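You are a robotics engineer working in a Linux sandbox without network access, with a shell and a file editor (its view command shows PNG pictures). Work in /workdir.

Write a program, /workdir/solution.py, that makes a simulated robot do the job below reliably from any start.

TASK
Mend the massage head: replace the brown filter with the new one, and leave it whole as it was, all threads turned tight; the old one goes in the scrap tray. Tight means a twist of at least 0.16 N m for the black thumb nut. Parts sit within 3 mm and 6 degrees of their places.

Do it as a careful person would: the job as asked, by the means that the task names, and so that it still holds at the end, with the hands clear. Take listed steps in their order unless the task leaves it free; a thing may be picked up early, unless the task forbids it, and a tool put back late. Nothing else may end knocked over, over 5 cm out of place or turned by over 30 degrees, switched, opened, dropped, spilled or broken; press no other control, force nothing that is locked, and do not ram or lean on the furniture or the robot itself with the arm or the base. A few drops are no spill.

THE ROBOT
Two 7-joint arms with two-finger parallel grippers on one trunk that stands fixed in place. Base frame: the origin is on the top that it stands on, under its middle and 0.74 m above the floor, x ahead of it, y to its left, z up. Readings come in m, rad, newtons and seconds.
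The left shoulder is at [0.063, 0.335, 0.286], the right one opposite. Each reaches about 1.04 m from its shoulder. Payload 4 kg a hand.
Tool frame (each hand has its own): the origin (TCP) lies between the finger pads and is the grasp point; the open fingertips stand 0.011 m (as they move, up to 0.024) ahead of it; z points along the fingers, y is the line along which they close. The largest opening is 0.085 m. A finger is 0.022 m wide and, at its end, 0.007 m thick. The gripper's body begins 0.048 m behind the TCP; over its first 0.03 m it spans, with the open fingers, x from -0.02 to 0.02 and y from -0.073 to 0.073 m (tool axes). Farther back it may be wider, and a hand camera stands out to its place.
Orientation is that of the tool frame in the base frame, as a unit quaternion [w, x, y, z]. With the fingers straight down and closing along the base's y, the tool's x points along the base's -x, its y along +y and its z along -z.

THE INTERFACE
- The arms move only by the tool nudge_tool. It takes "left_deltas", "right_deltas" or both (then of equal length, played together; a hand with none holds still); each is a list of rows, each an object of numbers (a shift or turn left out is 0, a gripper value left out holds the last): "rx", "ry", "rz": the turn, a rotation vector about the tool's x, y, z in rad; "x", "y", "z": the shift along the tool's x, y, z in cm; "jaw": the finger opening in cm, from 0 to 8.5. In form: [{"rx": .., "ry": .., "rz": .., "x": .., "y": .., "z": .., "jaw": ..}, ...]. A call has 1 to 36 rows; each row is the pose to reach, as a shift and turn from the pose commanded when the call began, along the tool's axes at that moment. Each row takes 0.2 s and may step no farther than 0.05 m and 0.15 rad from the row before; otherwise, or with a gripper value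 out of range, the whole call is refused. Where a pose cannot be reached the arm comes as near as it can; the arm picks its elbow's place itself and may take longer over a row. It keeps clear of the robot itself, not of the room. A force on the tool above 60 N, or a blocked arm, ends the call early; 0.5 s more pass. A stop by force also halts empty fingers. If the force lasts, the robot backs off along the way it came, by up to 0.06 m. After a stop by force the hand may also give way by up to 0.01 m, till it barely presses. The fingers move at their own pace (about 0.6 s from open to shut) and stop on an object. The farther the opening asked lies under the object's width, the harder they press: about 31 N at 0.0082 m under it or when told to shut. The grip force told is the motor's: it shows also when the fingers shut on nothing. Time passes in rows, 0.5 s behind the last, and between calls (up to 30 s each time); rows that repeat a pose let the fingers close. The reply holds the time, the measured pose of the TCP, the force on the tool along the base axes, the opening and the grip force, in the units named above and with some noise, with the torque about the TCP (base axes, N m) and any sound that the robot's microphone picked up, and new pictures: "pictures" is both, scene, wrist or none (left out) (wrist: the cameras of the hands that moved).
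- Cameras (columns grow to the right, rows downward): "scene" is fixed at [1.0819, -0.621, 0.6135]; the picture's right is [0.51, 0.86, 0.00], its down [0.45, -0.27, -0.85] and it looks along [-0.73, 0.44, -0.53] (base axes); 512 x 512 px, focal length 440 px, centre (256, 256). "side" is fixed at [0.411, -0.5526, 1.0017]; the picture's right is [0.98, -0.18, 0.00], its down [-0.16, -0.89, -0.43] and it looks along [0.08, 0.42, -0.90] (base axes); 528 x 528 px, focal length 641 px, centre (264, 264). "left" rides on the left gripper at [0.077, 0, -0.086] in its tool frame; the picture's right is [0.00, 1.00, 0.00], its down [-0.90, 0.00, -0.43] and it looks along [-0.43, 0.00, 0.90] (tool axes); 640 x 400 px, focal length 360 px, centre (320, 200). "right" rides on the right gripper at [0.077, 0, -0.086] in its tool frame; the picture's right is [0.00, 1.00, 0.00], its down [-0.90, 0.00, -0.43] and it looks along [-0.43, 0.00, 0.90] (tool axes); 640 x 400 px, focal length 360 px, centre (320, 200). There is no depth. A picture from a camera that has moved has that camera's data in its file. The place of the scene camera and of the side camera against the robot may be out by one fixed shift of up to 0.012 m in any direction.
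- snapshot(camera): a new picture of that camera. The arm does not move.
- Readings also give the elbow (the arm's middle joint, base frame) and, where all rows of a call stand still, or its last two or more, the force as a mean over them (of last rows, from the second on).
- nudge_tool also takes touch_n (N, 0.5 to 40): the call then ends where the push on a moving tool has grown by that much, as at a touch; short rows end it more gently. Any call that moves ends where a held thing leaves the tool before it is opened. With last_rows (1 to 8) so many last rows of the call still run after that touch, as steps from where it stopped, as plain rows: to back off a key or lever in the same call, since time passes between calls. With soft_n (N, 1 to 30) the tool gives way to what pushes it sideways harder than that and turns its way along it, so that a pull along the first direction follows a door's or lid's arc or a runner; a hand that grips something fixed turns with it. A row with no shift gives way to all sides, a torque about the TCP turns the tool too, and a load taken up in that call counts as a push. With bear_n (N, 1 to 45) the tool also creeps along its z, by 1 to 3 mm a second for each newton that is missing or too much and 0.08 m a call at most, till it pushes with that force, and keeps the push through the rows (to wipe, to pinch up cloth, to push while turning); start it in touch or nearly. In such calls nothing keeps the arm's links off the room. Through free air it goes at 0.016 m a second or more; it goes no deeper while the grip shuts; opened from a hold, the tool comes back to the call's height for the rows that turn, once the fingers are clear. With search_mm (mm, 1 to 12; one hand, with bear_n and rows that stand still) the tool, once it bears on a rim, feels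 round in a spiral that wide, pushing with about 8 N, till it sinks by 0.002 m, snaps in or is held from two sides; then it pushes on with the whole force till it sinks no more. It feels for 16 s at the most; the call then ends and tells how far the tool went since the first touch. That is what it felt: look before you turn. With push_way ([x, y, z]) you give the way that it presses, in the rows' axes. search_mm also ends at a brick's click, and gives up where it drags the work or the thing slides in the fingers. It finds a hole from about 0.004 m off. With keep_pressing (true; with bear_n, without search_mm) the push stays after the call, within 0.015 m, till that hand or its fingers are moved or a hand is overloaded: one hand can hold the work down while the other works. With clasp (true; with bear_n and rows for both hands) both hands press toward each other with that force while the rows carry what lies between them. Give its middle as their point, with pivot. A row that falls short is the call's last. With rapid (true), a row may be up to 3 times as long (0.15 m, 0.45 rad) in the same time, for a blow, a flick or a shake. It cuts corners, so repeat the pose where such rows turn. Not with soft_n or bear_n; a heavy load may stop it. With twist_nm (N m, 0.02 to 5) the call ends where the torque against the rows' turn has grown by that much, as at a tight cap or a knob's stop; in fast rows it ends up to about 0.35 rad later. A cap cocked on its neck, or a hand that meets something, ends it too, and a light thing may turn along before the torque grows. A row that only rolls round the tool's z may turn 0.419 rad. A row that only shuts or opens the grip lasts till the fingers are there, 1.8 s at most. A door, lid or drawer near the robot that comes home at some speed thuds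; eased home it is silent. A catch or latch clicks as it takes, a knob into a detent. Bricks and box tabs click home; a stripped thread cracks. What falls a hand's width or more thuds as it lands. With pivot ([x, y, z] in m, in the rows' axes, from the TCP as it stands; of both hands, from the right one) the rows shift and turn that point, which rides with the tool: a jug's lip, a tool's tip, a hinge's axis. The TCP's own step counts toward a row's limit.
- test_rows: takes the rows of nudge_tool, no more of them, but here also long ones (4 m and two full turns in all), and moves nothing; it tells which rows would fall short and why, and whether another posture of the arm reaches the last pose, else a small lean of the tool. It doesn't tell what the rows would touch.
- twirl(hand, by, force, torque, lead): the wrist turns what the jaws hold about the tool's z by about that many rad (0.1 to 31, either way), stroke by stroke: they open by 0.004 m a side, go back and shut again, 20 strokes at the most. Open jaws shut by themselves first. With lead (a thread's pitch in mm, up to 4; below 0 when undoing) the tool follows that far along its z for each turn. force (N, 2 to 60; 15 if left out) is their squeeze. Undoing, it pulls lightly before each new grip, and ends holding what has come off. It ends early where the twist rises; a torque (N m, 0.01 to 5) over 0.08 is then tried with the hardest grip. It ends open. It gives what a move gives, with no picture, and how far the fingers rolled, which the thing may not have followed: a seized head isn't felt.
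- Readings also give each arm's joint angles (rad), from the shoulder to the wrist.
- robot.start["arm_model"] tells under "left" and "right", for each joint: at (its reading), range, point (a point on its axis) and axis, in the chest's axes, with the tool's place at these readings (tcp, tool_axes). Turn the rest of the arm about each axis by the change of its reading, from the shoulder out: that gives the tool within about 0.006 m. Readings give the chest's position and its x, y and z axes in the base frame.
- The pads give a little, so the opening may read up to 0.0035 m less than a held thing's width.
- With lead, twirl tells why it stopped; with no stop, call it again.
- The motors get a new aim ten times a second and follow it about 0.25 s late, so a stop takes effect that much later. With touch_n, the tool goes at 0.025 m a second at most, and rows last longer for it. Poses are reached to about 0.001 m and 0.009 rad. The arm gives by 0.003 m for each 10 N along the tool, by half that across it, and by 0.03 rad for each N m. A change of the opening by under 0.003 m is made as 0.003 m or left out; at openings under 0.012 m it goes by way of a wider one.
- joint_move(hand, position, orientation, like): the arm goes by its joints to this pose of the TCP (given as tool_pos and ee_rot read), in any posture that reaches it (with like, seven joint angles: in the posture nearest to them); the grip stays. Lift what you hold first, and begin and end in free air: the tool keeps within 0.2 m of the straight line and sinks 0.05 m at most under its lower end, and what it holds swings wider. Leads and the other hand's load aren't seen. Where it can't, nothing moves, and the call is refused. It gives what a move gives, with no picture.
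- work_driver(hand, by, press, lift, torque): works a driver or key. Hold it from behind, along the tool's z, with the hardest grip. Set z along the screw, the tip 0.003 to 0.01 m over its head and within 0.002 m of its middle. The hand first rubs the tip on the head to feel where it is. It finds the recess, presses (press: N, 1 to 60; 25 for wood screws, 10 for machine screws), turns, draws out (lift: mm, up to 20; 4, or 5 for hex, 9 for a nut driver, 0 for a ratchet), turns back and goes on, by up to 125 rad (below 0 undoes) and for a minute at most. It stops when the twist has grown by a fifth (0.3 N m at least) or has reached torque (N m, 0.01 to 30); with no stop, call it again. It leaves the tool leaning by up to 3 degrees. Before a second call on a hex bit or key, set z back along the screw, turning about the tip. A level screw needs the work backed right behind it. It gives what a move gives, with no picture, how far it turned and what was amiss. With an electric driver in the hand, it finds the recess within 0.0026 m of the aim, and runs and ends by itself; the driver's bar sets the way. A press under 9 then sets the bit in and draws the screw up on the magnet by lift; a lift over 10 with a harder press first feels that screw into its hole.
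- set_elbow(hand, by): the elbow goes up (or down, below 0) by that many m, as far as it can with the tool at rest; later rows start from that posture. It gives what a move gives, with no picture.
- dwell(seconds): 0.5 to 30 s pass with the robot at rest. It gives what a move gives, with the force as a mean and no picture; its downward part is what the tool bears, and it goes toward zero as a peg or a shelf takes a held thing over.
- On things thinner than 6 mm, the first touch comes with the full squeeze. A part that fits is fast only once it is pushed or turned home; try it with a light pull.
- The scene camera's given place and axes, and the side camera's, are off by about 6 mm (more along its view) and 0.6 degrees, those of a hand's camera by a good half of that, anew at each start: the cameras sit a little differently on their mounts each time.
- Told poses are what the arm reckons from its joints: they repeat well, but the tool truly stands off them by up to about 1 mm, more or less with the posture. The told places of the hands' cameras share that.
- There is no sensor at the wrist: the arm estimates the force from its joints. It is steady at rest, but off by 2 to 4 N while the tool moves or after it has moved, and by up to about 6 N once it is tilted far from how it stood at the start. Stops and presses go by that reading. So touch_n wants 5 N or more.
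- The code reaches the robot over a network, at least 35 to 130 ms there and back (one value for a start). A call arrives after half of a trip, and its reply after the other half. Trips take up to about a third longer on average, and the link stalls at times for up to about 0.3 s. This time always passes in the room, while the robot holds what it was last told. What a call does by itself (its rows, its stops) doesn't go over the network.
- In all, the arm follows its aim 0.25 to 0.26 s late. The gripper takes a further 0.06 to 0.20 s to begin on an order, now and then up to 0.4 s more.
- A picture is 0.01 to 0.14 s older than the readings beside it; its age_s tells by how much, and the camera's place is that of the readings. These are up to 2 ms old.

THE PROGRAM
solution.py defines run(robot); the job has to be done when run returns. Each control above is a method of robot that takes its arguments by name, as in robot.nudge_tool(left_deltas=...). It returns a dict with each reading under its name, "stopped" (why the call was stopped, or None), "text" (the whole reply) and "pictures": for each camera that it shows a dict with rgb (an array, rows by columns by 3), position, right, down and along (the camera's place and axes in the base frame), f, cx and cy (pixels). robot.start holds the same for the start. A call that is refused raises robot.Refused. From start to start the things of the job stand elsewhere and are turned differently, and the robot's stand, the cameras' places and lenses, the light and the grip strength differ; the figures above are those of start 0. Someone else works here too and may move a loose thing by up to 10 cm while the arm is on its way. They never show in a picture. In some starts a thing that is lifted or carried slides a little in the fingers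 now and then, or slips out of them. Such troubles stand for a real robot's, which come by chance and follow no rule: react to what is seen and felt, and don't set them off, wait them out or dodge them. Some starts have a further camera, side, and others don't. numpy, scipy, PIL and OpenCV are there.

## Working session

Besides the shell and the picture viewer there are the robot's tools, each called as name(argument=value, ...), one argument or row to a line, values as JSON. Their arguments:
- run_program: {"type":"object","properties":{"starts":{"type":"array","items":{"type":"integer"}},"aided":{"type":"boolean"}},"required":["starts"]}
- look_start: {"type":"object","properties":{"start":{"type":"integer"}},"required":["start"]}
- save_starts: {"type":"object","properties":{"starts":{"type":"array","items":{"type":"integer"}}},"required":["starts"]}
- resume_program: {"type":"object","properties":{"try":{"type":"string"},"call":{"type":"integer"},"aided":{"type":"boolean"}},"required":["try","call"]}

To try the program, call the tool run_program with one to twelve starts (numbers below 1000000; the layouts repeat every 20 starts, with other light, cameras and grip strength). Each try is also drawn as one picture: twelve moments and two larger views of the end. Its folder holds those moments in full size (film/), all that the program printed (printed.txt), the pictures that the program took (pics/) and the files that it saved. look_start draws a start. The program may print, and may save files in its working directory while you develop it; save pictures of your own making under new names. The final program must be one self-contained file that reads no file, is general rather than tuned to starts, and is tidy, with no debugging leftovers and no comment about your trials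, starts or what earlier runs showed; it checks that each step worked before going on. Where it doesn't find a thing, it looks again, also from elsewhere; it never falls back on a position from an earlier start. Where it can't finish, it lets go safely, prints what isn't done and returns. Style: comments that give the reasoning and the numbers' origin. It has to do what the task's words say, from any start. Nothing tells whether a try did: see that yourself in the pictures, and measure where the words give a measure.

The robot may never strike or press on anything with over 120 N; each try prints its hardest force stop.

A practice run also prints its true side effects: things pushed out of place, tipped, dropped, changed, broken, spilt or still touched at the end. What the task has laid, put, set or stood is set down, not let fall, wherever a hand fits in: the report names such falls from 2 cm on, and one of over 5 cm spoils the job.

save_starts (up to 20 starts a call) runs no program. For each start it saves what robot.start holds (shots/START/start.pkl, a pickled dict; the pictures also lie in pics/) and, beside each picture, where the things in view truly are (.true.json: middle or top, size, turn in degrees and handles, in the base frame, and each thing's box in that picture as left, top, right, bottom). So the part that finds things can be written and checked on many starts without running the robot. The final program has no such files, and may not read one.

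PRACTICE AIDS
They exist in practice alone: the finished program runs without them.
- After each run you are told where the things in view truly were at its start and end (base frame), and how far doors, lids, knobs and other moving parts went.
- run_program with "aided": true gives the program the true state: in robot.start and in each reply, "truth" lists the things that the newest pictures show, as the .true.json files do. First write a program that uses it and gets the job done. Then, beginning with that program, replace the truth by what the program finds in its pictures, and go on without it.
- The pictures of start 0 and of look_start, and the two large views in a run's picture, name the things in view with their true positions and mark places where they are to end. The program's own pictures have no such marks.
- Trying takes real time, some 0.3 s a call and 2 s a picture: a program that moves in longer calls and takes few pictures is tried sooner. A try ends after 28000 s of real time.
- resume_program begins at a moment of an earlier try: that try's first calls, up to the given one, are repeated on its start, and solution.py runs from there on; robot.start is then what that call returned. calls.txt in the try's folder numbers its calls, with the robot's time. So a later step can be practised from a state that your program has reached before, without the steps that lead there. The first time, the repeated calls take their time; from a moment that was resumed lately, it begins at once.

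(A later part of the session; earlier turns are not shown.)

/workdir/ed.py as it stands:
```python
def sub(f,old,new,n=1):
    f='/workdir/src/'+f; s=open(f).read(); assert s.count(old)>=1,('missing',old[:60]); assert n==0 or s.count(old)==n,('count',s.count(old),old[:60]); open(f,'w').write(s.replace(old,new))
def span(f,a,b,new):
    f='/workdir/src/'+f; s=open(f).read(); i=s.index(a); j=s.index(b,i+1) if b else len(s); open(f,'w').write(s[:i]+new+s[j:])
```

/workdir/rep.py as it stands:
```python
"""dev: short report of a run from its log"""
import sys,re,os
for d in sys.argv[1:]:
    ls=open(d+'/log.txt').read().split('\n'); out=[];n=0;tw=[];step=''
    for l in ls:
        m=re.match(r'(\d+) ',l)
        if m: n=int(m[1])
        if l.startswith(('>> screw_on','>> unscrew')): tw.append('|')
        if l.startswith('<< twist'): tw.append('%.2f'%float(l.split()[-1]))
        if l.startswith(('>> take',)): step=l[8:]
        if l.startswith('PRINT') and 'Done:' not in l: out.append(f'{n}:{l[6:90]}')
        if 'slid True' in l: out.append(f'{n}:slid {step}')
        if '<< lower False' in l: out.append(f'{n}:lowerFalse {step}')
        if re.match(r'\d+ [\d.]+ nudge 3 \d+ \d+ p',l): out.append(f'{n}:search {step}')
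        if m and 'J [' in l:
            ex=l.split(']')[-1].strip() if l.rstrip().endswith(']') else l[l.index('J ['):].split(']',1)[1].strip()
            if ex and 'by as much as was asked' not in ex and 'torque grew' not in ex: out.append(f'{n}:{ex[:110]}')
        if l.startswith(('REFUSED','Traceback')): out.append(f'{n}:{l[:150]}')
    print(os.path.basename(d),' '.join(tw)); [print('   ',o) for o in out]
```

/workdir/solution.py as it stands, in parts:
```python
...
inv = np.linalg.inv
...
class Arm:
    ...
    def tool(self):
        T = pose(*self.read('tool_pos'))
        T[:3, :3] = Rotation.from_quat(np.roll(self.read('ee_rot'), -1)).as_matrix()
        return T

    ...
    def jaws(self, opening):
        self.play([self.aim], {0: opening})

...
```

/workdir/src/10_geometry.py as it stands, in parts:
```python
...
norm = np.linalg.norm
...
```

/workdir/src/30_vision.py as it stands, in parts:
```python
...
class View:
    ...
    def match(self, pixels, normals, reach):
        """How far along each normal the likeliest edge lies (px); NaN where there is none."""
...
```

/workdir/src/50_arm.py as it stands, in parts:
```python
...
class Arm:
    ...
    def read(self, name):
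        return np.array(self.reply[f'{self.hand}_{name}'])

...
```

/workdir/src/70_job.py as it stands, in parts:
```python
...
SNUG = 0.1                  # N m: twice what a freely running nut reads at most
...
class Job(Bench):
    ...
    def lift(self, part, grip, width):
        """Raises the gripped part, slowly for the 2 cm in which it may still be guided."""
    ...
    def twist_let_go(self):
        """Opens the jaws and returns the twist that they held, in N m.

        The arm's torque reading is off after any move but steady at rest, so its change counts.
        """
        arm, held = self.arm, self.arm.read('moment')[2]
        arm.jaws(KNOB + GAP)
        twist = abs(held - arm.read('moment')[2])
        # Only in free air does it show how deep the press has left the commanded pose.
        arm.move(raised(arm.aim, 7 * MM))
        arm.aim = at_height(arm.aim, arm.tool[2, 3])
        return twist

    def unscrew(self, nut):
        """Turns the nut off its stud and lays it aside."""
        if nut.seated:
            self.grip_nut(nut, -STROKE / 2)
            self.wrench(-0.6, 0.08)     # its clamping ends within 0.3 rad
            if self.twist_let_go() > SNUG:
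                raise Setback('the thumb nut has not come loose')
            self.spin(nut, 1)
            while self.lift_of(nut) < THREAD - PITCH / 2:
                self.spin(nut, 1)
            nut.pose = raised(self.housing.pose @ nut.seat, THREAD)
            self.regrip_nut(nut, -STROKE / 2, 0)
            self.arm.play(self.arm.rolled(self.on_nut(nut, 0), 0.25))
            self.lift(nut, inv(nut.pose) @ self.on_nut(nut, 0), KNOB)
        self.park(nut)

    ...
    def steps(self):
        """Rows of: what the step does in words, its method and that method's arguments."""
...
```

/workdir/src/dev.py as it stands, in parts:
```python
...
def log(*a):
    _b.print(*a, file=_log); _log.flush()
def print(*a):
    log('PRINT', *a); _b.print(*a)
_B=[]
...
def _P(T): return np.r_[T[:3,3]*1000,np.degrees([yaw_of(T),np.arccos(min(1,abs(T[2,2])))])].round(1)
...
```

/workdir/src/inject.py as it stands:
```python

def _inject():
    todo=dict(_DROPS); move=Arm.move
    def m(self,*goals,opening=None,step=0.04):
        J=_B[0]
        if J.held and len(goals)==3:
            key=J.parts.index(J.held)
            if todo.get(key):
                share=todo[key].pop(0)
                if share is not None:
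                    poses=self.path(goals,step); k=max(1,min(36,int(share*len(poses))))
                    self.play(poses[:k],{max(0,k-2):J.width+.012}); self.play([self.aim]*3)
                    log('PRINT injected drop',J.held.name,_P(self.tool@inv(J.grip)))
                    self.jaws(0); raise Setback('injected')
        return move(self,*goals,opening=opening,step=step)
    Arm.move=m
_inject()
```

run_program(
  starts=[62,63,64,65,66,67,69,70,71,72],
  aided=true,
)

```text
start 62: the program ran to its end; ended at 930 s after 406 calls; force stops 0; side effects: none; picture: runs/022_start62/film.png
truly, at the start (base frame, m): massage head middle [0.4, -0.221, 0.043], turned 9.0 degrees; new filter middle [0.145, -0.168, 0.018], turned 12.0 degrees; green roller middle [0.378, -0.238, 0.055], turned 9.0 degrees; green roller middle [0.425, -0.23, 0.055], turned 9.0 degrees; grey sealing frame middle [0.402, -0.234, 0.069], turned 9.0 degrees; black thumb nut middle [0.333, -0.245, 0.075], turned 9.0 degrees; black thumb nut middle [0.471, -0.223, 0.075], turned 9.0 degrees; brown filter middle [0.402, -0.234, 0.027], turned 9.0 degrees; scrap tray top [0.606, -0.17, 0.012], turned -2.0 degrees; service board middle [0.414, -0.207, 0.004], turned -2.0 degrees; scrap tray middle [0.606, -0.17, 0.019], turned -2.0 degrees; service leaflet middle [0.526, 0.27, 0.133], turned 2.0 degrees
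truly, at the end (base frame, m): massage head middle [0.399, -0.222, 0.043], turned 9.0 degrees; new filter middle [0.401, -0.235, 0.027], turned -172.0 degrees; green roller middle [0.377, -0.238, 0.054], turned 8.0 degrees; green roller middle [0.425, -0.232, 0.054], turned 8.0 degrees; grey sealing frame middle [0.401, -0.235, 0.069], turned 8.0 degrees; black thumb nut middle [0.332, -0.245, 0.075], turned -178.0 degrees; black thumb nut middle [0.47, -0.225, 0.075], turned 139.0 degrees; brown filter middle [0.607, -0.168, 0.023], turned -2.0 degrees; scrap tray top [0.606, -0.169, 0.012], turned -2.0 degrees; service board middle [0.414, -0.207, 0.004], turned -2.0 degrees; scrap tray middle [0.606, -0.169, 0.019], turned -2.0 degrees; service leaflet middle [0.526, 0.27, 0.133], turned 2.0 degrees; card terminal middle [0.67, 0.61, 0.16], turned 90.0 degrees
Setback: the thumb nut has not come loose.
Done: the new filter is in, both nuts are tight and the old filter is in the tray.

start 63: the program ran to its end; ended at 947 s after 387 calls; force stops 0; side effects: none; picture: runs/022_start63/film.png
truly, at the start (base frame, m): massage head middle [0.563, -0.241, 0.043], turned -13.0 degrees; new filter middle [0.319, -0.214, 0.019], turned 79.0 degrees; green roller middle [0.537, -0.249, 0.055], turned -13.0 degrees; green roller middle [0.583, -0.26, 0.055], turned -13.0 degrees; grey sealing frame middle [0.56, -0.254, 0.069], turned -13.0 degrees; black thumb nut middle [0.492, -0.239, 0.075], turned -13.0 degrees; black thumb nut middle [0.628, -0.27, 0.075], turned -13.0 degrees; brown filter middle [0.56, -0.254, 0.027], turned -13.0 degrees; scrap tray top [0.726, -0.184, 0.012], turned -4.0 degrees; service leaflet middle [0.5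, 0.253, 0.133], turned 1.0 degrees; service board middle [0.533, -0.217, 0.004], turned -4.0 degrees
truly, at the end (base frame, m): massage head middle [0.561, -0.241, 0.043], turned -12.0 degrees; new filter middle [0.559, -0.254, 0.027], turned -12.0 degrees; green roller middle [0.535, -0.249, 0.054], turned -12.0 degrees; green roller middle [0.582, -0.259, 0.054], turned -12.0 degrees; grey sealing frame middle [0.558, -0.254, 0.069], turned -12.0 degrees; black thumb nut middle [0.49, -0.24, 0.075], turned 138.0 degrees; black thumb nut middle [0.627, -0.269, 0.075], turned 97.0 degrees; brown filter middle [0.725, -0.185, 0.023], turned 176.0 degrees; scrap tray top [0.726, -0.184, 0.012], turned -4.0 degrees; service board middle [0.534, -0.217, 0.004], turned -4.0 degrees; scrap tray middle [0.726, -0.184, 0.019], turned -4.0 degrees; service leaflet middle [0.5, 0.253, 0.133], turned 1.0 degrees
Done: the new filter is in, both nuts are tight and the old filter is in the tray.

start 64: the program ran to its end; ended at 909 s after 390 calls; force stops 0; side effects: none; picture: runs/022_start64/film.png
truly, at the start (base frame, m): massage head middle [0.261, -0.099, 0.043], turned 83.0 degrees; new filter middle [0.172, -0.337, 0.019], turned 91.0 degrees; green roller middle [0.271, -0.125, 0.055], turned 83.0 degrees; green roller middle [0.277, -0.077, 0.055], turned 83.0 degrees; grey sealing frame middle [0.274, -0.101, 0.069], turned 83.0 degrees; black thumb nut middle [0.265, -0.17, 0.075], turned 83.0 degrees; black thumb nut middle [0.283, -0.032, 0.075], turned 83.0 degrees; brown filter middle [0.274, -0.101, 0.027], turned 83.0 degrees; scrap tray top [0.195, 0.09, 0.012], turned 90.0 degrees; service board middle [0.24, -0.1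, 0.004], turned 90.0 degrees
truly, at the end (base frame, m): massage head middle [0.265, -0.102, 0.043], turned 79.0 degrees; new filter middle [0.277, -0.105, 0.027], turned 79.0 degrees; green roller middle [0.272, -0.128, 0.054], turned 79.0 degrees; green roller middle [0.282, -0.081, 0.054], turned 79.0 degrees; grey sealing frame middle [0.278, -0.104, 0.069], turned 79.0 degrees; black thumb nut middle [0.264, -0.173, 0.075], turned -109.0 degrees; black thumb nut middle [0.291, -0.035, 0.075], turned -179.0 degrees; brown filter middle [0.196, 0.088, 0.023], turned 90.0 degrees; scrap tray top [0.195, 0.089, 0.012], turned 90.0 degrees; service board middle [0.24, -0.101, 0.004], turned 90.0 degrees; scrap tray middle [0.195, 0.089, 0.019], turned 90.0 degrees
Done: the new filter is in, both nuts are tight and the old filter is in the tray.

start 65: the program ran to its end; ended at 895 s after 382 calls; force stops 0; side effects: none; picture: runs/022_start65/film.png
truly, at the start (base frame, m): massage head middle [0.271, -0.094, 0.043], turned 85.0 degrees; new filter middle [0.306, -0.278, 0.019], turned 16.0 degrees; green roller middle [0.282, -0.119, 0.055], turned 85.0 degrees; green roller middle [0.285, -0.071, 0.055], turned 85.0 degrees; grey sealing frame middle [0.284, -0.095, 0.069], turned 85.0 degrees; black thumb nut middle [0.278, -0.165, 0.075], turned 85.0 degrees; black thumb nut middle [0.289, -0.026, 0.075], turned 85.0 degrees; brown filter middle [0.284, -0.095, 0.027], turned 85.0 degrees; scrap tray top [0.212, 0.084, 0.012], turned 93.0 degrees; scrap tray middle [0.212, 0.084, 0.019], turned 93.0 degrees; service board middle [0.268, -0.103, 0.004], turned 93.0 degrees
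truly, at the end (base frame, m): massage head middle [0.271, -0.094, 0.043], turned 85.0 degrees; new filter middle [0.284, -0.096, 0.027], turned -95.0 degrees; green roller middle [0.281, -0.12, 0.054], turned 85.0 degrees; green roller middle [0.285, -0.072, 0.054], turned 85.0 degrees; grey sealing frame middle [0.284, -0.095, 0.069], turned 84.0 degrees; black thumb nut middle [0.277, -0.165, 0.075], turned -171.0 degrees; black thumb nut middle [0.29, -0.026, 0.075], turned -108.0 degrees; brown filter middle [0.21, 0.082, 0.023], turned 94.0 degrees; scrap tray top [0.209, 0.083, 0.012], turned 94.0 degrees; service board middle [0.268, -0.104, 0.004], turned 93.0 degrees; scrap tray middle [0.209, 0.083, 0.019], turned 94.0 degrees
Done: the new filter is in, both nuts are tight and the old filter is in the tray.

start 66: the program ran to its end; ended at 859 s after 374 calls; force stops 0; side effects: none; picture: runs/022_start66/film.png
truly, at the start (base frame, m): massage head middle [0.387, -0.208, 0.043], turned 11.0 degrees; new filter middle [0.142, -0.124, 0.019], turned 168.0 degrees; green roller middle [0.366, -0.225, 0.055], turned 11.0 degrees; green roller middle [0.413, -0.216, 0.055], turned 11.0 degrees; grey sealing frame middle [0.389, -0.221, 0.069], turned 11.0 degrees; black thumb nut middle [0.321, -0.234, 0.075], turned 11.0 degrees; black thumb nut middle [0.458, -0.207, 0.075], turned 11.0 degrees; brown filter middle [0.389, -0.221, 0.027], turned 11.0 degrees; scrap tray top [0.59, -0.145, 0.012], turned 0.0 degrees; service leaflet middle [0.506, 0.256, 0.133], turned -1.0 degrees; scrap tray middle [0.59, -0.145, 0.019], turned 0.0 degrees; service board middle [0.4, -0.19, 0.004], turned 0.0 degrees
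truly, at the end (base frame, m): massage head middle [0.386, -0.206, 0.043], turned 12.0 degrees; new filter middle [0.389, -0.218, 0.027], turned -169.0 degrees; green roller middle [0.365, -0.223, 0.054], turned 11.0 degrees; green roller middle [0.413, -0.214, 0.054], turned 12.0 degrees; grey sealing frame middle [0.39, -0.218, 0.069], turned 11.0 degrees; black thumb nut middle [0.32, -0.232, 0.075], turned 86.0 degrees; black thumb nut middle [0.457, -0.204, 0.075], turned 141.0 degrees; brown filter middle [0.591, -0.142, 0.023], turned 0.0 degrees; scrap tray top [0.591, -0.144, 0.012], turned 0.0 degrees; service board middle [0.401, -0.189, 0.004], turned 0.0 degrees; scrap tray middle [0.591, -0.144, 0.019], turned 0.0 degrees; service leaflet middle [0.506, 0.256, 0.133], turned -1.0 degrees; card terminal one button middle [0.683, 0.588, 0.164], slid to -0.0 (shut 0.0, open 0.002); card terminal middle [0.67, 0.61, 0.16], turned 90.0 degrees; card terminal four button middle [0.706, 0.588, 0.164], slid to -0.0 (shut 0.0, open 0.002); card terminal seven button middle [0.728, 0.588, 0.164], slid to -0.0 (shut 0.0, open 0.002)
truly, parts that move: card terminal one button slides from 0 (shut) to 2 (open) mm: -0 at the start, -0 to -0 on the way, -0 at the end; card terminal four button slides from 0 (shut) to 2 (open) mm: -0 at the start, -0 to -0 on the way, -0 at the end; card terminal seven button slides from 0 (shut) to 2 (open) mm: -0 at the start, -0 to -0 on the way, -0 at the end; card terminal clear button slides from 0 (shut) to 2 (open) mm: -0 at the start, -0 to -0 on the way, -0 at the end
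Done: the new filter is in, both nuts are tight and the old filter is in the tray.

start 67: the program ran to its end; ended at 894 s after 377 calls; force stops 0; side effects: none; picture: runs/022_start67/film.png
truly, at the start (base frame, m): massage head middle [0.277, -0.158, 0.043], turned 85.0 degrees; new filter middle [0.272, -0.345, 0.019], turned 17.0 degrees; green roller middle [0.288, -0.183, 0.055], turned 85.0 degrees; green roller middle [0.292, -0.136, 0.055], turned 85.0 degrees; grey sealing frame middle [0.29, -0.16, 0.069], turned 85.0 degrees; black thumb nut middle [0.284, -0.229, 0.075], turned 85.0 degrees; black thumb nut middle [0.296, -0.09, 0.075], turned 85.0 degrees; brown filter middle [0.29, -0.16, 0.027], turned 85.0 degrees; scrap tray top [0.224, 0.076, 0.012], turned 87.0 degrees; scrap tray middle [0.224, 0.076, 0.019], turned 87.0 degrees; service board middle [0.259, -0.116, 0.004], turned 87.0 degrees
truly, at the end (base frame, m): massage head middle [0.278, -0.158, 0.043], turned 84.0 degrees; new filter middle [0.291, -0.16, 0.027], turned -96.0 degrees; green roller middle [0.289, -0.183, 0.054], turned 85.0 degrees; green roller middle [0.293, -0.136, 0.054], turned 85.0 degrees; grey sealing frame middle [0.29, -0.16, 0.069], turned 85.0 degrees; black thumb nut middle [0.284, -0.229, 0.075], turned -97.0 degrees; black thumb nut middle [0.298, -0.09, 0.075], turned -149.0 degrees; brown filter middle [0.224, 0.077, 0.023], turned 86.0 degrees; scrap tray top [0.223, 0.077, 0.012], turned 86.0 degrees; service board middle [0.259, -0.116, 0.004], turned 87.0 degrees; scrap tray middle [0.223, 0.077, 0.019], turned 86.0 degrees
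Done: the new filter is in, both nuts are tight and the old filter is in the tray.

start 69: the program ran to its end; ended at 895 s after 364 calls; force stops 0; side effects: none; picture: runs/022_start69/film.png
truly, at the start (base frame, m): massage head middle [0.288, -0.114, 0.043], turned 85.0 degrees; new filter middle [0.266, -0.264, 0.019], turned -124.0 degrees; green roller middle [0.299, -0.139, 0.055], turned 85.0 degrees; green roller middle [0.303, -0.091, 0.055], turned 85.0 degrees; grey sealing frame middle [0.301, -0.115, 0.069], turned 85.0 degrees; black thumb nut middle [0.295, -0.185, 0.075], turned 85.0 degrees; black thumb nut middle [0.307, -0.045, 0.075], turned 85.0 degrees; brown filter middle [0.301, -0.115, 0.027], turned 85.0 degrees; scrap tray top [0.222, 0.046, 0.012], turned 89.0 degrees; scrap tray middle [0.222, 0.046, 0.019], turned 89.0 degrees
truly, at the end (base frame, m): massage head middle [0.288, -0.114, 0.043], turned 85.0 degrees; new filter middle [0.301, -0.116, 0.027], turned 85.0 degrees; green roller middle [0.298, -0.14, 0.054], turned 85.0 degrees; green roller middle [0.303, -0.092, 0.054], turned 85.0 degrees; grey sealing frame middle [0.301, -0.116, 0.069], turned 85.0 degrees; black thumb nut middle [0.295, -0.185, 0.075], turned 135.0 degrees; black thumb nut middle [0.307, -0.046, 0.075], turned -173.0 degrees; brown filter middle [0.224, 0.045, 0.023], turned 88.0 degrees; scrap tray top [0.223, 0.045, 0.012], turned 89.0 degrees; service board middle [0.264, -0.146, 0.004], turned 89.0 degrees; scrap tray middle [0.223, 0.045, 0.019], turned 89.0 degrees
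Done: the new filter is in, both nuts are tight and the old filter is in the tray.

start 70: the program ran to its end; ended at 909 s after 392 calls; force stops 0; side effects: none; picture: runs/022_start70/film.png
truly, at the start (base frame, m): massage head middle [0.423, -0.219, 0.043], turned 3.0 degrees; new filter middle [0.278, -0.183, 0.019], turned 32.0 degrees; green roller middle [0.4, -0.233, 0.055], turned 3.0 degrees; green roller middle [0.448, -0.231, 0.055], turned 3.0 degrees; grey sealing frame middle [0.424, -0.232, 0.069], turned 3.0 degrees; black thumb nut middle [0.354, -0.235, 0.075], turned 3.0 degrees; black thumb nut middle [0.494, -0.228, 0.075], turned 3.0 degrees; brown filter middle [0.424, -0.232, 0.027], turned 3.0 degrees; scrap tray top [0.593, -0.19, 0.012], turned -2.0 degrees; service board middle [0.401, -0.228, 0.004], turned -2.0 degrees; scrap tray middle [0.593, -0.19, 0.019], turned -2.0 degrees; service leaflet middle [0.44, 0.292, 0.133], turned 0.0 degrees
truly, at the end (base frame, m): massage head middle [0.425, -0.219, 0.043], turned 3.0 degrees; new filter middle [0.425, -0.232, 0.027], turned -178.0 degrees; green roller middle [0.401, -0.232, 0.054], turned 3.0 degrees; green roller middle [0.449, -0.23, 0.054], turned 2.0 degrees; grey sealing frame middle [0.426, -0.232, 0.069], turned 2.0 degrees; black thumb nut middle [0.355, -0.235, 0.075], turned 141.0 degrees; black thumb nut middle [0.495, -0.228, 0.075], turned 34.0 degrees; brown filter middle [0.592, -0.188, 0.023], turned -2.0 degrees; scrap tray top [0.593, -0.19, 0.012], turned -2.0 degrees; service board middle [0.401, -0.227, 0.004], turned -2.0 degrees; scrap tray middle [0.593, -0.19, 0.019], turned -2.0 degrees; service leaflet middle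 [0.44, 0.292, 0.133], turned 0.0 degrees
Setback: the thumb nut has not come loose.
Setback: the fingers missed the roller.
Done: the new filter is in, both nuts are tight and the old filter is in the tray.

start 71: the program ran to its end; ended at 895 s after 376 calls; force stops 0; side effects: none; picture: runs/022_start71/film.png
truly, at the start (base frame, m): massage head middle [0.381, -0.237, 0.043], turned 2.0 degrees; new filter middle [0.163, -0.195, 0.019], turned 86.0 degrees; green roller middle [0.357, -0.251, 0.055], turned 2.0 degrees; green roller middle [0.405, -0.249, 0.055], turned 2.0 degrees; grey sealing frame middle [0.381, -0.25, 0.069], turned 2.0 degrees; black thumb nut middle [0.311, -0.253, 0.075], turned 2.0 degrees; black thumb nut middle [0.451, -0.247, 0.075], turned 2.0 degrees; brown filter middle [0.381, -0.25, 0.027], turned 2.0 degrees; scrap tray top [0.607, -0.16, 0.012], turned 2.0 degrees; service leaflet middle [0.504, 0.264, 0.133], turned -5.0 degrees; scrap tray middle [0.607, -0.16, 0.019], turned 2.0 degrees; service board middle [0.419, -0.213, 0.004], turned 2.0 degrees
truly, at the end (base frame, m): massage head middle [0.382, -0.239, 0.043], turned 2.0 degrees; new filter middle [0.383, -0.251, 0.027], turned 2.0 degrees; green roller middle [0.359, -0.252, 0.054], turned 2.0 degrees; green roller middle [0.407, -0.251, 0.054], turned 2.0 degrees; grey sealing frame middle [0.383, -0.251, 0.069], turned 2.0 degrees; black thumb nut middle [0.313, -0.254, 0.075], turned -179.0 degrees; black thumb nut middle [0.453, -0.249, 0.075], turned -176.0 degrees; brown filter middle [0.608, -0.158, 0.023], turned 3.0 degrees; scrap tray top [0.608, -0.16, 0.012], turned 2.0 degrees; service board middle [0.42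, -0.213, 0.004], turned 2.0 degrees; scrap tray middle [0.608, -0.16, 0.019], turned 2.0 degrees; service leaflet middle [0.504, 0.264, 0.133], turned -5.0 degrees
Done: the new filter is in, both nuts are tight and the old filter is in the tray.

start 72: the program ran to its end; ended at 849 s after 354 calls; force stops 0; side effects: none; picture: runs/022_start72/film.png
truly, at the start (base frame, m): massage head middle [0.421, -0.24, 0.043], turned -11.0 degrees; new filter middle [0.197, -0.168, 0.019], turned -76.0 degrees; green roller middle [0.395, -0.248, 0.055], turned -11.0 degrees; green roller middle [0.442, -0.257, 0.055], turned -11.0 degrees; grey sealing frame middle [0.419, -0.252, 0.069], turned -11.0 degrees; black thumb nut middle [0.35, -0.239, 0.075], turned -11.0 degrees; black thumb nut middle [0.487, -0.266, 0.075], turned -11.0 degrees; brown filter middle [0.419, -0.252, 0.027], turned -11.0 degrees; scrap tray top [0.632, -0.206, 0.012], turned -3.0 degrees; service leaflet middle [0.495, 0.283, 0.133], turned 5.0 degrees; scrap tray middle [0.632, -0.206, 0.019], turned -3.0 degrees; service board middle [0.44, -0.243, 0.004], turned -3.0 degrees
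truly, at the end (base frame, m): massage head middle [0.421, -0.244, 0.043], turned -14.0 degrees; new filter middle [0.418, -0.257, 0.027], turned -14.0 degrees; green roller middle [0.395, -0.251, 0.054], turned -14.0 degrees; green roller middle [0.441, -0.263, 0.054], turned -14.0 degrees; grey sealing frame middle [0.417, -0.257, 0.069], turned -14.0 degrees; black thumb nut middle [0.35, -0.24, 0.075], turned -147.0 degrees; black thumb nut middle [0.486, -0.274, 0.075], turned 122.0 degrees; brown filter middle [0.633, -0.21, 0.023], turned 177.0 degrees; scrap tray top [0.633, -0.206, 0.012], turned -3.0 degrees; service board middle [0.441, -0.243, 0.004], turned -3.0 degrees; scrap tray middle [0.633, -0.206, 0.019], turned -3.0 degrees; service leaflet middle [0.495, 0.283, 0.133], turned 5.0 degrees
Done: the new filter is in, both nuts are tight and the old filter is in the tray.
```

```bash
cd /workdir; ./py rep.py runs/022*
```

```text
022_start62 | 0.13 | 0.02 | 0.01 | 0.12 0.06 0.03 0.25 0.37 | 0.03 0.08 0.26 0.21 0.36 0.44
    26:Setback: the thumb nut has not come loose.
    193:slid new filter
    195:slid new filter
022_start63 | 0.02 | 0.03 | 0.01 0.01 0.14 0.19 0.27 0.30 | 0.03 0.37 0.22 0.11 0.08 0.50 0.47
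    166:slid new filter
    168:slid new filter
022_start64 | 0.08 | 0.09 | 0.16 0.10 0.02 0.07 0.02 0.25 0.33 | 0.08 0.06 0.11 0.04 0.47 0.23
022_start65 | 0.01 | 0.01 | 0.02 0.18 0.07 0.31 0.42 | 0.01 0.27 0.28
    128:slid roller
    218:slid roller
    220:slid roller
022_start66 | 0.03 | 0.01 | 0.01 0.16 0.28 0.21 0.35 0.44 | 0.06 0.04 0.40 0.33
    113:slid roller
    322:search thumb nut
    322:the right tool went since the first touch: [-0.0012, 0.0007, -0.0066] stopped in row 3 (right hand): it sank a
022_start67 | 0.04 | 0.02 | 0.03 0.01 0.05 0.18 0.18 0.29 0.26 | 0.05 0.36 0.46
    203:slid roller
    205:slid roller
022_start69 | 0.03 | 0.10 | 0.02 0.03 0.19 0.31 0.28 | 0.01 0.01 0.10 0.14 0.17 0.29 0.28
022_start70 | 0.14 | 0.08 | 0.09 | 0.14 0.03 0.24 0.15 0.18 0.30 0.35 | 0.03 0.27 0.16 0.05 0.69 0.36
    26:Setback: the thumb nut has not come loose.
    209:Setback: the fingers missed the roller.
022_start71 | 0.03 | 0.04 | 0.03 0.41 0.43 | 0.01 0.26 0.34
    183:slid new filter
    185:slid new filter
    329:search thumb nut
    329:the right tool went since the first touch: [-0.0006, -0.0013, -0.007] stopped in row 3 (right hand): it sank a
022_start72 | 0.05 | 0.03 | 0.00 0.24 0.35 | 0.01 0.30 0.37
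```

```bash
cd /workdir && cat > tw.py <<'E'
"""dev: tightening table with the nut's true turn"""
import sys,re,numpy as np
for d in sys.argv[1:]:
    ls=open(d+'/log.txt').read().split('\n'); nuts={};head=None;p=None;on=False;out=[];k=0
    for l in ls:
        m=re.match(r'(\d+) [\d.]+ nudge (.*?) p \[(.*?)\] F \[(.*?)\] Mz (\S+) w (\S+) (\S+) J \[.*, (\S+)\](.*)',l)
        if m:
            p=np.array(eval(m[3]))
            if on and (' 9' in m[2] or m[2]=='1' and out and ' 9' in out[-1][1]): out.append([m[1],m[2],'z%.1f'%(p[2]*1000),'F(%s)'%m[4].replace(' ',''),'M'+m[5],'j'+m[8],'S' if m[9].strip() else '',None])
        m=re.match(r'\s+T (black thumb nut|massage head) \((.*?)\) (\S+)',l)
        if m:
            c=np.array(eval(m[2]))
            if 'head' in m[1]: head=float(m[3])
            elif p is not None and np.hypot(*(c-p)[:2])<.01: nut=float(m[3]); nz=c[2]
        if out and (l.startswith('<< twist') or m or out[-1][-1] is None) and out[-1][0]!='=' and out[-1][0]!='#': out[-1][-1]='a%d'%((nut-head+180)%360-180)
        if l.startswith('>> screw_on'): on=True; out.append(['#','',''])
        if l.startswith('<< twist') and on: out.append(['=','%.2f\n'%float(l.split()[-1]),''])
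    print(d); print(' '+' '.join(' '.join(x for x in o if x)+(' |' if o[0].isdigit() else '') for o in out))
E
./py tw.py runs/022_start63 runs/022_start64 runs/022_start70
```

```text
runs/022_start63
 # 282 36 9 0.24 z94.4 F(0.4,2.2,0.7) M0.08 j-0.78 S a-25 | 283 4 9 z94.4 F(-4.6,-0.2,11.0) M0.16 j-0.86 a-31 | 284 1 z94.3 F(-0.9,1.1,-0.2) M0.17 j-0.86 a-31 | = 0.01
 287 36 9 0.24 z93.6 F(-1.8,1.6,8.9) M0.09 j-1.45 a136 | 288 1 z93.6 F(0.4,0.8,0.4) M0.1 j-1.45 a136 | = 0.01
 291 36 9 0.24 z93.6 F(0.4,0.7,-0.2) M-0.02 j1.06 S a117 | 292 4 9 z92.9 F(-4.1,1.0,9.4) M0.27 j0.98 a117 | 293 1 z92.9 F(-0.9,1.3,1.1) M0.13 j0.98 a117 | = 0.14
 296 4 9 z94.3 F(-1.8,1.5,8.1) M0.38 j0.91 a117 | 297 1 z94.3 F(-0.2,2.1,0.2) M0.19 j0.91 a117 | = 0.19
 300 4 9 z94.5 F(-3.6,0.8,9.4) M0.29 j0.84 a113 | 301 1 z94.5 F(-0.1,1.6,0.2) M0.02 j0.84 a113 | = 0.27
 304 4 9 z93.9 F(-2.4,1.2,8.6) M0.34 j0.77 a109 | 305 1 z94.1 F(-0.5,1.6,0.6) M0.04 j0.77 a109 | = 0.30
 # 345 36 9 0.24 z95.4 F(-0.5,0.5,9.8) M0.15 j-1.38 a-9 | 346 1 z95.3 F(-0.3,0.7,0.5) M0.12 j-1.38 a-9 | = 0.03
 349 36 9 0.24 z93.5 F(-0.5,2.0,0.2) M-0.16 j-1.25 S a164 | 350 4 9 z93.1 F(-2.5,0.3,7.9) M0.45 j-1.31 a162 | 351 1 z93.1 F(-0.4,1.5,-0.3) M0.08 j-1.31 a162 | = 0.37
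 354 4 9 z93.4 F(-2.0,-0.1,8.2) M0.29 j-1.37 a161 | 355 1 z93.5 F(0.3,1.5,-0.2) M0.07 j-1.38 a161 | = 0.22
 358 4 9 z93.7 F(-0.9,0.9,7.7) M0.37 j-1.44 a161 | 359 1 z93.7 F(1.0,1.2,0.5) M0.26 j-1.44 a161 | = 0.11
 362 4 9 z93.6 F(-1.1,0.7,7.4) M0.26 j-1.5 a161 | 363 1 z93.6 F(0.8,1.5,0.2) M0.18 j-1.5 a161 | = 0.08
 366 36 9 0.24 z93.9 F(-0.7,0.8,1.3) M-0.01 j1.29 S a158 | 367 4 9 z93.7 F(-2.3,0.5,9.6) M0.62 j1.23 a154 | 368 1 z93.7 F(-0.1,2.1,0.3) M0.12 j1.23 a154 | = 0.50
 371 4 9 z94.6 F(-2.0,0.1,8.3) M0.58 j1.18 a150 | 372 1 z94.7 F(-0.1,0.9,0.1) M0.11 j1.18 a150 | = 0.47

runs/022_start64
 # 283 36 9 0.24 z93.6 F(1.0,2.3,6.9) M-0.18 j1.41 a-1 | 284 1 z93.5 F(0.4,0.0,0.9) M-0.02 j1.42 a-1 | = 0.16
 287 4 9 z94.2 F(-0.5,1.7,10.1) M-0.14 j1.49 a-7 | 288 1 z94.1 F(0.4,-0.5,2.2) M-0.04 j1.49 a-7 | = 0.10
 291 4 9 z94.3 F(0.2,-0.4,9.1) M-0.03 j1.57 a-13 | 292 1 z94.3 F(0.7,-2.8,2.6) M-0.05 j1.57 a-13 | = 0.02
 295 36 9 0.24 z94.5 F(0.7,-1.6,0.0) M-0.31 j-1.25 S a-24 | 296 4 9 z94.4 F(-1.5,2.1,8.8) M-0.13 j-1.18 a-29 | 297 1 z94.5 F(-0.6,-0.8,-0.2) M-0.06 j-1.18 a-29 | = 0.07
 300 33 9 0.24 z93.7 F(-1.7,-2.3,1.4) M-0.04 j-1.15 S a-32 | 301 4 9 z93.6 F(-1.8,1.7,7.9) M-0.06 j-1.07 a-38 | 302 1 z93.5 F(-0.5,0.2,0.6) M-0.08 j-1.07 a-38 | = 0.02
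 305 31 9 0.24 z94.0 F(1.2,-2.8,2.6) M-0.23 j0.94 S a-178 | 306 4 9 z93.9 F(-1.2,1.8,9.1) M0.23 j1.01 a177 | 307 1 z93.9 F(0.5,-1.3,-0.6) M-0.02 j1.01 a177 | = 0.25
 310 4 9 z94.3 F(-0.3,3.5,8.5) M0.27 j1.08 a172 | 311 1 z94.5 F(0.2,0.2,0.2) M-0.06 j1.08 a172 | = 0.33
 # 351 36 9 0.24 z93.9 F(1.7,3.1,7.6) M0.0 j1.25 a-67 | 352 1 z92.5 F(3.2,-1.0,-0.4) M0.08 j1.25 a-67 | = 0.08
 355 36 9 0.24 z94.4 F(0.0,-0.8,1.9) M-0.15 j-0.48 S a-138 | 356 4 9 z94.4 F(0.2,1.9,10.6) M-0.18 j-0.41 a-143 | 357 1 z94.4 F(1.0,0.3,3.6) M-0.12 j-0.41 a-143 | = 0.06
 360 22 9 0.24 z94.2 F(-0.4,-0.8,-0.1) M0.02 j0.21 S a171 | 361 4 9 z94.1 F(-2.2,1.1,11.0) M-0.05 j0.29 a165 | 362 1 z94.2 F(-1.0,-1.4,2.4) M-0.16 j0.29 a165 | = 0.11
 365 4 9 z94.1 F(-2.0,-0.8,10.0) M-0.18 j0.36 a159 | 366 1 z94.2 F(-0.9,-2.4,1.4) M-0.22 j0.36 a159 | = 0.04
 369 12 9 0.24 z93.7 F(0.9,-2.0,3.4) M-0.19 j0.95 S a112 | 370 4 9 z93.6 F(0.3,0.2,10.7) M0.32 j1.01 a107 | 371 1 z93.6 F(1.0,-2.6,2.5) M-0.15 j1.01 a107 | = 0.47
 374 4 9 z94.7 F(-3.4,1.0,11.3) M0.1 j1.07 a102 | 375 1 z94.8 F(-1.8,-0.3,2.4) M-0.13 j1.07 a102 | = 0.23

runs/022_start70
 # 288 36 9 0.24 z94.0 F(0.7,1.4,8.6) M0.12 j-1.35 a-40 | 289 1 z94.1 F(3.1,1.6,0.2) M0.26 j-1.35 a-41 | = 0.14
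 292 4 9 z95.3 F(0.7,0.9,9.7) M0.11 j-1.41 a-47 | 293 1 z95.3 F(2.1,1.8,-1.3) M0.08 j-1.41 a-47 | = 0.03
 296 36 9 0.24 z93.9 F(2.0,-0.4,2.1) M-0.12 j-0.96 S a146 | 297 4 9 z93.4 F(0.5,-1.2,8.7) M0.28 j-1.03 a145 | 298 1 z93.4 F(2.0,0.2,1.0) M0.04 j-1.03 a145 | = 0.24
 301 4 9 z93.7 F(1.2,1.6,9.4) M0.19 j-1.09 a145 | 302 1 z93.7 F(2.6,2.0,1.6) M0.04 j-1.09 a145 | = 0.15
 305 4 9 z93.3 F(0.7,0.6,4.7) M0.15 j-1.15 a145 | 306 1 z93.3 F(1.6,1.8,-0.8) M-0.03 j-1.15 a145 | = 0.18
 309 4 9 z94.3 F(-0.8,1.8,9.4) M0.33 j-1.22 a142 | 310 1 z94.3 F(1.0,2.0,-1.4) M0.03 j-1.22 a142 | = 0.30
 313 4 9 z94.4 F(3.0,-0.5,7.1) M0.35 j-1.28 a138 | 314 1 z94.4 F(4.2,0.3,-1.0) M0.0 j-1.28 a138 | = 0.35
 # 354 35 9 0.24 z93.5 F(-1.7,-1.9,10.6) M0.13 j-1.37 a-130 | 355 1 z93.6 F(1.9,-0.6,-0.2) M0.1 j-1.37 a-130 | = 0.03
 358 35 9 0.24 z93.3 F(2.9,1.3,0.7) M-0.09 j-1.25 S a46 | 359 4 9 z92.8 F(-0.1,-0.2,10.7) M0.24 j-1.32 a45 | 360 1 z92.8 F(2.5,0.8,1.6) M-0.03 j-1.32 a45 | = 0.27
 363 4 9 z93.9 F(2.7,0.0,7.7) M0.21 j-1.39 a45 | 364 1 z93.9 F(3.4,0.5,1.3) M0.05 j-1.39 a45 | = 0.16
 367 4 9 z93.7 F(0.2,-0.2,7.8) M0.14 j-1.46 a45 | 368 1 z93.7 F(1.9,0.5,2.2) M0.09 j-1.46 a45 | = 0.05
 371 35 9 0.24 z94.1 F(1.4,0.6,1.3) M-0.06 j1.32 S a41 | 372 4 9 z94.0 F(-0.3,0.1,7.2) M0.69 j1.25 a36 | 373 1 z94.1 F(1.0,1.3,1.0) M0.0 j1.25 a36 | = 0.69
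 376 4 9 z94.9 F(0.1,-1.5,9.0) M0.37 j1.19 a31 | 377 1 z95.0 F(2.1,-0.2,0.4) M0.01 j1.19 a31 | = 0.36
```

```bash
cd /workdir && cat > sl.py <<'E'
"""dev: true slides in the hand, and moves of the head"""
import sys,re,numpy as np
for d in sys.argv[1:]:
    ls=open(d+'/log.txt').read().split('\n'); p=None;prev=None;out=[];head=None;step=''
    for l in ls:
        if l.startswith('>>') and l.split()[1] in('carry','lower','take','screw_on','unscrew','twist_let_go'): step=l.split()[1]
        m=re.match(r'(\d+) ([\d.]+) nudge (.*?) p \[(.*?)\] F \[(.*?)\] Mz (\S+) w (\S+) (\S+) J',l)
        if m:
            p=np.array(eval(m[4])); n=m[1]; g=float(m[8]); a=m[3]; t=float(m[2])
            if g<5: prev=None; t0=t
        m=re.match(r'\s+T (.*?) \((.*?)\) (\S+) (\S+)',l)
        if m and p is not None:
            c=np.array(eval(m[2]))
            if m[1]=='massage head':
                h=np.r_[c[:2]*1000,float(m[3])]
                if head is not None and np.abs(h-head).max()>1.5: out.append(f'{n} {step}({a}) head {h-head}')
                head=h
            elif g>5 and np.linalg.norm((c-p)[:2])<(.05 if 'frame' in m[1] else .025) and abs(c[2]-p[2])<.035 and ('frame' not in m[1] or p[2]>.11):
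                r=np.array([np.linalg.norm((c-p)[:2]),(c-p)[2]])*1000
                if prev is not None and prev[0]==m[1] and np.abs(r-prev[1]).max()>1.8: out.append(f'{n} {step} {m[1]} {prev[1].round()}->{r.round()} z{prev[2]:.3f}->{p[2]:.3f} t{t-t0:.0f}')
                prev=m[1],r,p[2]
    print(d,*out,sep='\n    ')
E
./py sl.py runs/022*
```

```text
runs/022_start62
    175 carry new filter [  2. -25.]->[  5. -25.] z0.148->0.134 t8
    192 carry new filter [  1. -23.]->[  0. -28.] z0.135->0.134 t10
    296 lower(4) head [-2. -1.  0.]
    300 lower black thumb nut [  1. -18.]->[  1. -21.] z0.098->0.100 t27
    306 lower black thumb nut [  0. -19.]->[  3. -20.] z0.096->0.097 t62
    307 lower(22) head [ 1. -2.  1.]
    359 lower black thumb nut [  1. -18.]->[  1. -21.] z0.098->0.100 t27
runs/022_start63
    63 twist_let_go(22) head [-2.  0.  1.]
    165 carry new filter [  0. -22.]->[  0. -27.] z0.134->0.134 t8
    282 lower black thumb nut [  0. -21.]->[  0. -18.] z0.097->0.094 t86
runs/022_start64
    24 unscrew(9 9) head [ 4.  0. -4.]
    24 unscrew black thumb nut [  0. -20.]->[  1. -15.] z0.095->0.090 t4
runs/022_start65
    68 twist_let_go black thumb nut [  1. -18.]->[  1. -20.] z0.096->0.098 t37
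    214 take green roller [  0. -16.]->[  0. -22.] z0.037->0.044 t2
    219 carry green roller [  0. -22.]->[  1. -25.] z0.135->0.135 t12
    287 lower(22) head [ 0. -2.  0.]
    290 lower black thumb nut [  1. -19.]->[  1. -22.] z0.098->0.100 t40
runs/022_start66
    33 twist_let_go(24) head [-1. -2.  1.]
    33 twist_let_go black thumb nut [  1. -19.]->[  3. -19.] z0.097->0.097 t37
    34 twist_let_go(22) head [-1.  2. -1.]
    37 twist_let_go black thumb nut [  0. -18.]->[  1. -20.] z0.098->0.099 t59
    111 take green roller [  1. -17.]->[  3. -17.] z0.091->0.136 t5
    268 lower(4) head [-2.  0.  0.]
    285 twist_let_go black thumb nut [  1. -19.]->[  1. -17.] z0.094->0.092 t12
    322 lower(3 9 4) head [1. 2. 0.]
runs/022_start67
    202 carry green roller [  1. -15.]->[  3. -17.] z0.135->0.134 t7
runs/022_start69
    272 twist_let_go(4) head [ 0. -2.  0.]
runs/022_start70
    196 lower green roller [  0. -16.]->[  1. -17.] z0.135->0.088 t13
    344 lower black thumb nut [  1. -19.]->[  1. -21.] z0.099->0.100 t21
    348 lower black thumb nut [  1. -21.]->[  1. -18.] z0.099->0.096 t46
runs/022_start71
    182 carry new filter [  1. -23.]->[  0. -26.] z0.135->0.136 t8
    184 carry new filter [  0. -26.]->[  2. -26.] z0.136->0.135 t12
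    241 lower green roller [  0. -15.]->[  1. -18.] z0.089->0.084 t14
    348 lower black thumb nut [  1. -19.]->[  1. -21.] z0.096->0.098 t65
    351 lower black thumb nut [  1. -21.]->[  0. -19.] z0.097->0.094 t85
runs/022_start72
    58 unscrew(9 9) head [-2. -4. -3.]
```

```bash
cd /workdir && cat > tmp/e.py <<'E'
from ed import *
sub('70_job.py',"twist = abs(held - arm.read('moment')[2])","twist = held - arm.read('moment')[2]")
sub('70_job.py',"returns the twist that they held, in N m.","returns the clockwise twist that they held, in N m.")
sub('70_job.py',"if self.twist_let_go() > SNUG:","if self.twist_let_go() < -SNUG:")
open('src/inject.py','w').write('''
def _inject():
    play=Arm.play; lift=Job.lift; S=dict(n=None,done=set(),rng=None)
    def l(self,part,*a):
        if S['rng'] is None: S['rng']=np.random.default_rng(int(abs(self.mount[0,3])*1e7)+_SEED)
        key=self.parts.index(part),part.seated
        S['n']=None
        if key[0] in _DROPS and key not in S['done'] and key!=(8,False) and (part.seated or self.new.seated or part is self.new):
            S['done'].add(key); S['n']=S['rng'].integers(4,44)
        return lift(self,part,*a)
    def p(self,poses,openings=None,**o):
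        J=_B[0]
        if J.held and S['n'] is not None and not openings:
            if S['n']<len(poses)+3:
                k=int(np.clip(S['n'],1,len(poses))); S['n']=None
                play(self,poses[:k],{max(0,k-2):J.width+.008}); play(self,[self.aim]*3)
                log('PRINT injected drop',J.held.name,_P(inv(J.housing.pose)@self.tool@inv(J.grip)))
                self.jaws(0); return 'injected'
            S['n']-=len(poses)+3
        return play(self,poses,openings,**o)
    Arm.play=p; Job.lift=l
    globals()['print']=lambda *a:log('PRINT',*a)
    if _SHORT: steps=Job.steps; Job.steps=lambda self:steps(self)[:-3]
_inject()
''')
E
./py tmp/e.py; grep -A2 "^2[45] " runs/022_start62/log.txt runs/022_start70/log.txt | grep nudge | cut -c1-130; (cat src/[1-7]0_*.py src/dev.py; echo "_DROPS={6,7,8,9};_SEED=0;_SHORT=True"; cat src/inject.py) > solution.py
```

```text
runs/022_start62/log.txt:24 69.1 nudge 9 9 p [0.3328, -0.2448, 0.0948] F [-2.1, -0.2, 9.0] Mz -0.06 w 0.026 35.4 J [0.56, 0.34, 0.
runs/022_start62/log.txt:25 70.5 nudge 1 p [0.3329, -0.2448, 0.0948] F [-0.4, -0.1, 0.6] Mz 0.07 w 0.0381 0.0 J [0.56, 0.34, 0.33,
runs/022_start62/log.txt-26 71.3 nudge 1 p [0.3323, -0.2449, 0.0995] F [0.2, 0.6, 0.0] Mz 0.02 w 0.0381 0.0 J [0.56, 0.33, 0.33, 2
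runs/022_start70/log.txt:24 71.3 nudge 9 9 p [0.3534, -0.2355, 0.0947] F [2.3, -1.0, 7.0] Mz 0.0 w 0.0265 43.1 J [0.44, 0.37, 0.17
runs/022_start70/log.txt:25 72.7 nudge 1 p [0.3534, -0.2354, 0.0947] F [1.0, 1.7, 1.8] Mz -0.14 w 0.0379 0.1 J [0.44, 0.37, 0.17, 
runs/022_start70/log.txt-26 73.5 nudge 1 p [0.3533, -0.235, 0.0993] F [1.0, 1.1, 0.9] Mz 0.06 w 0.0379 0.0 J [0.45, 0.36, 0.17, 2.
```

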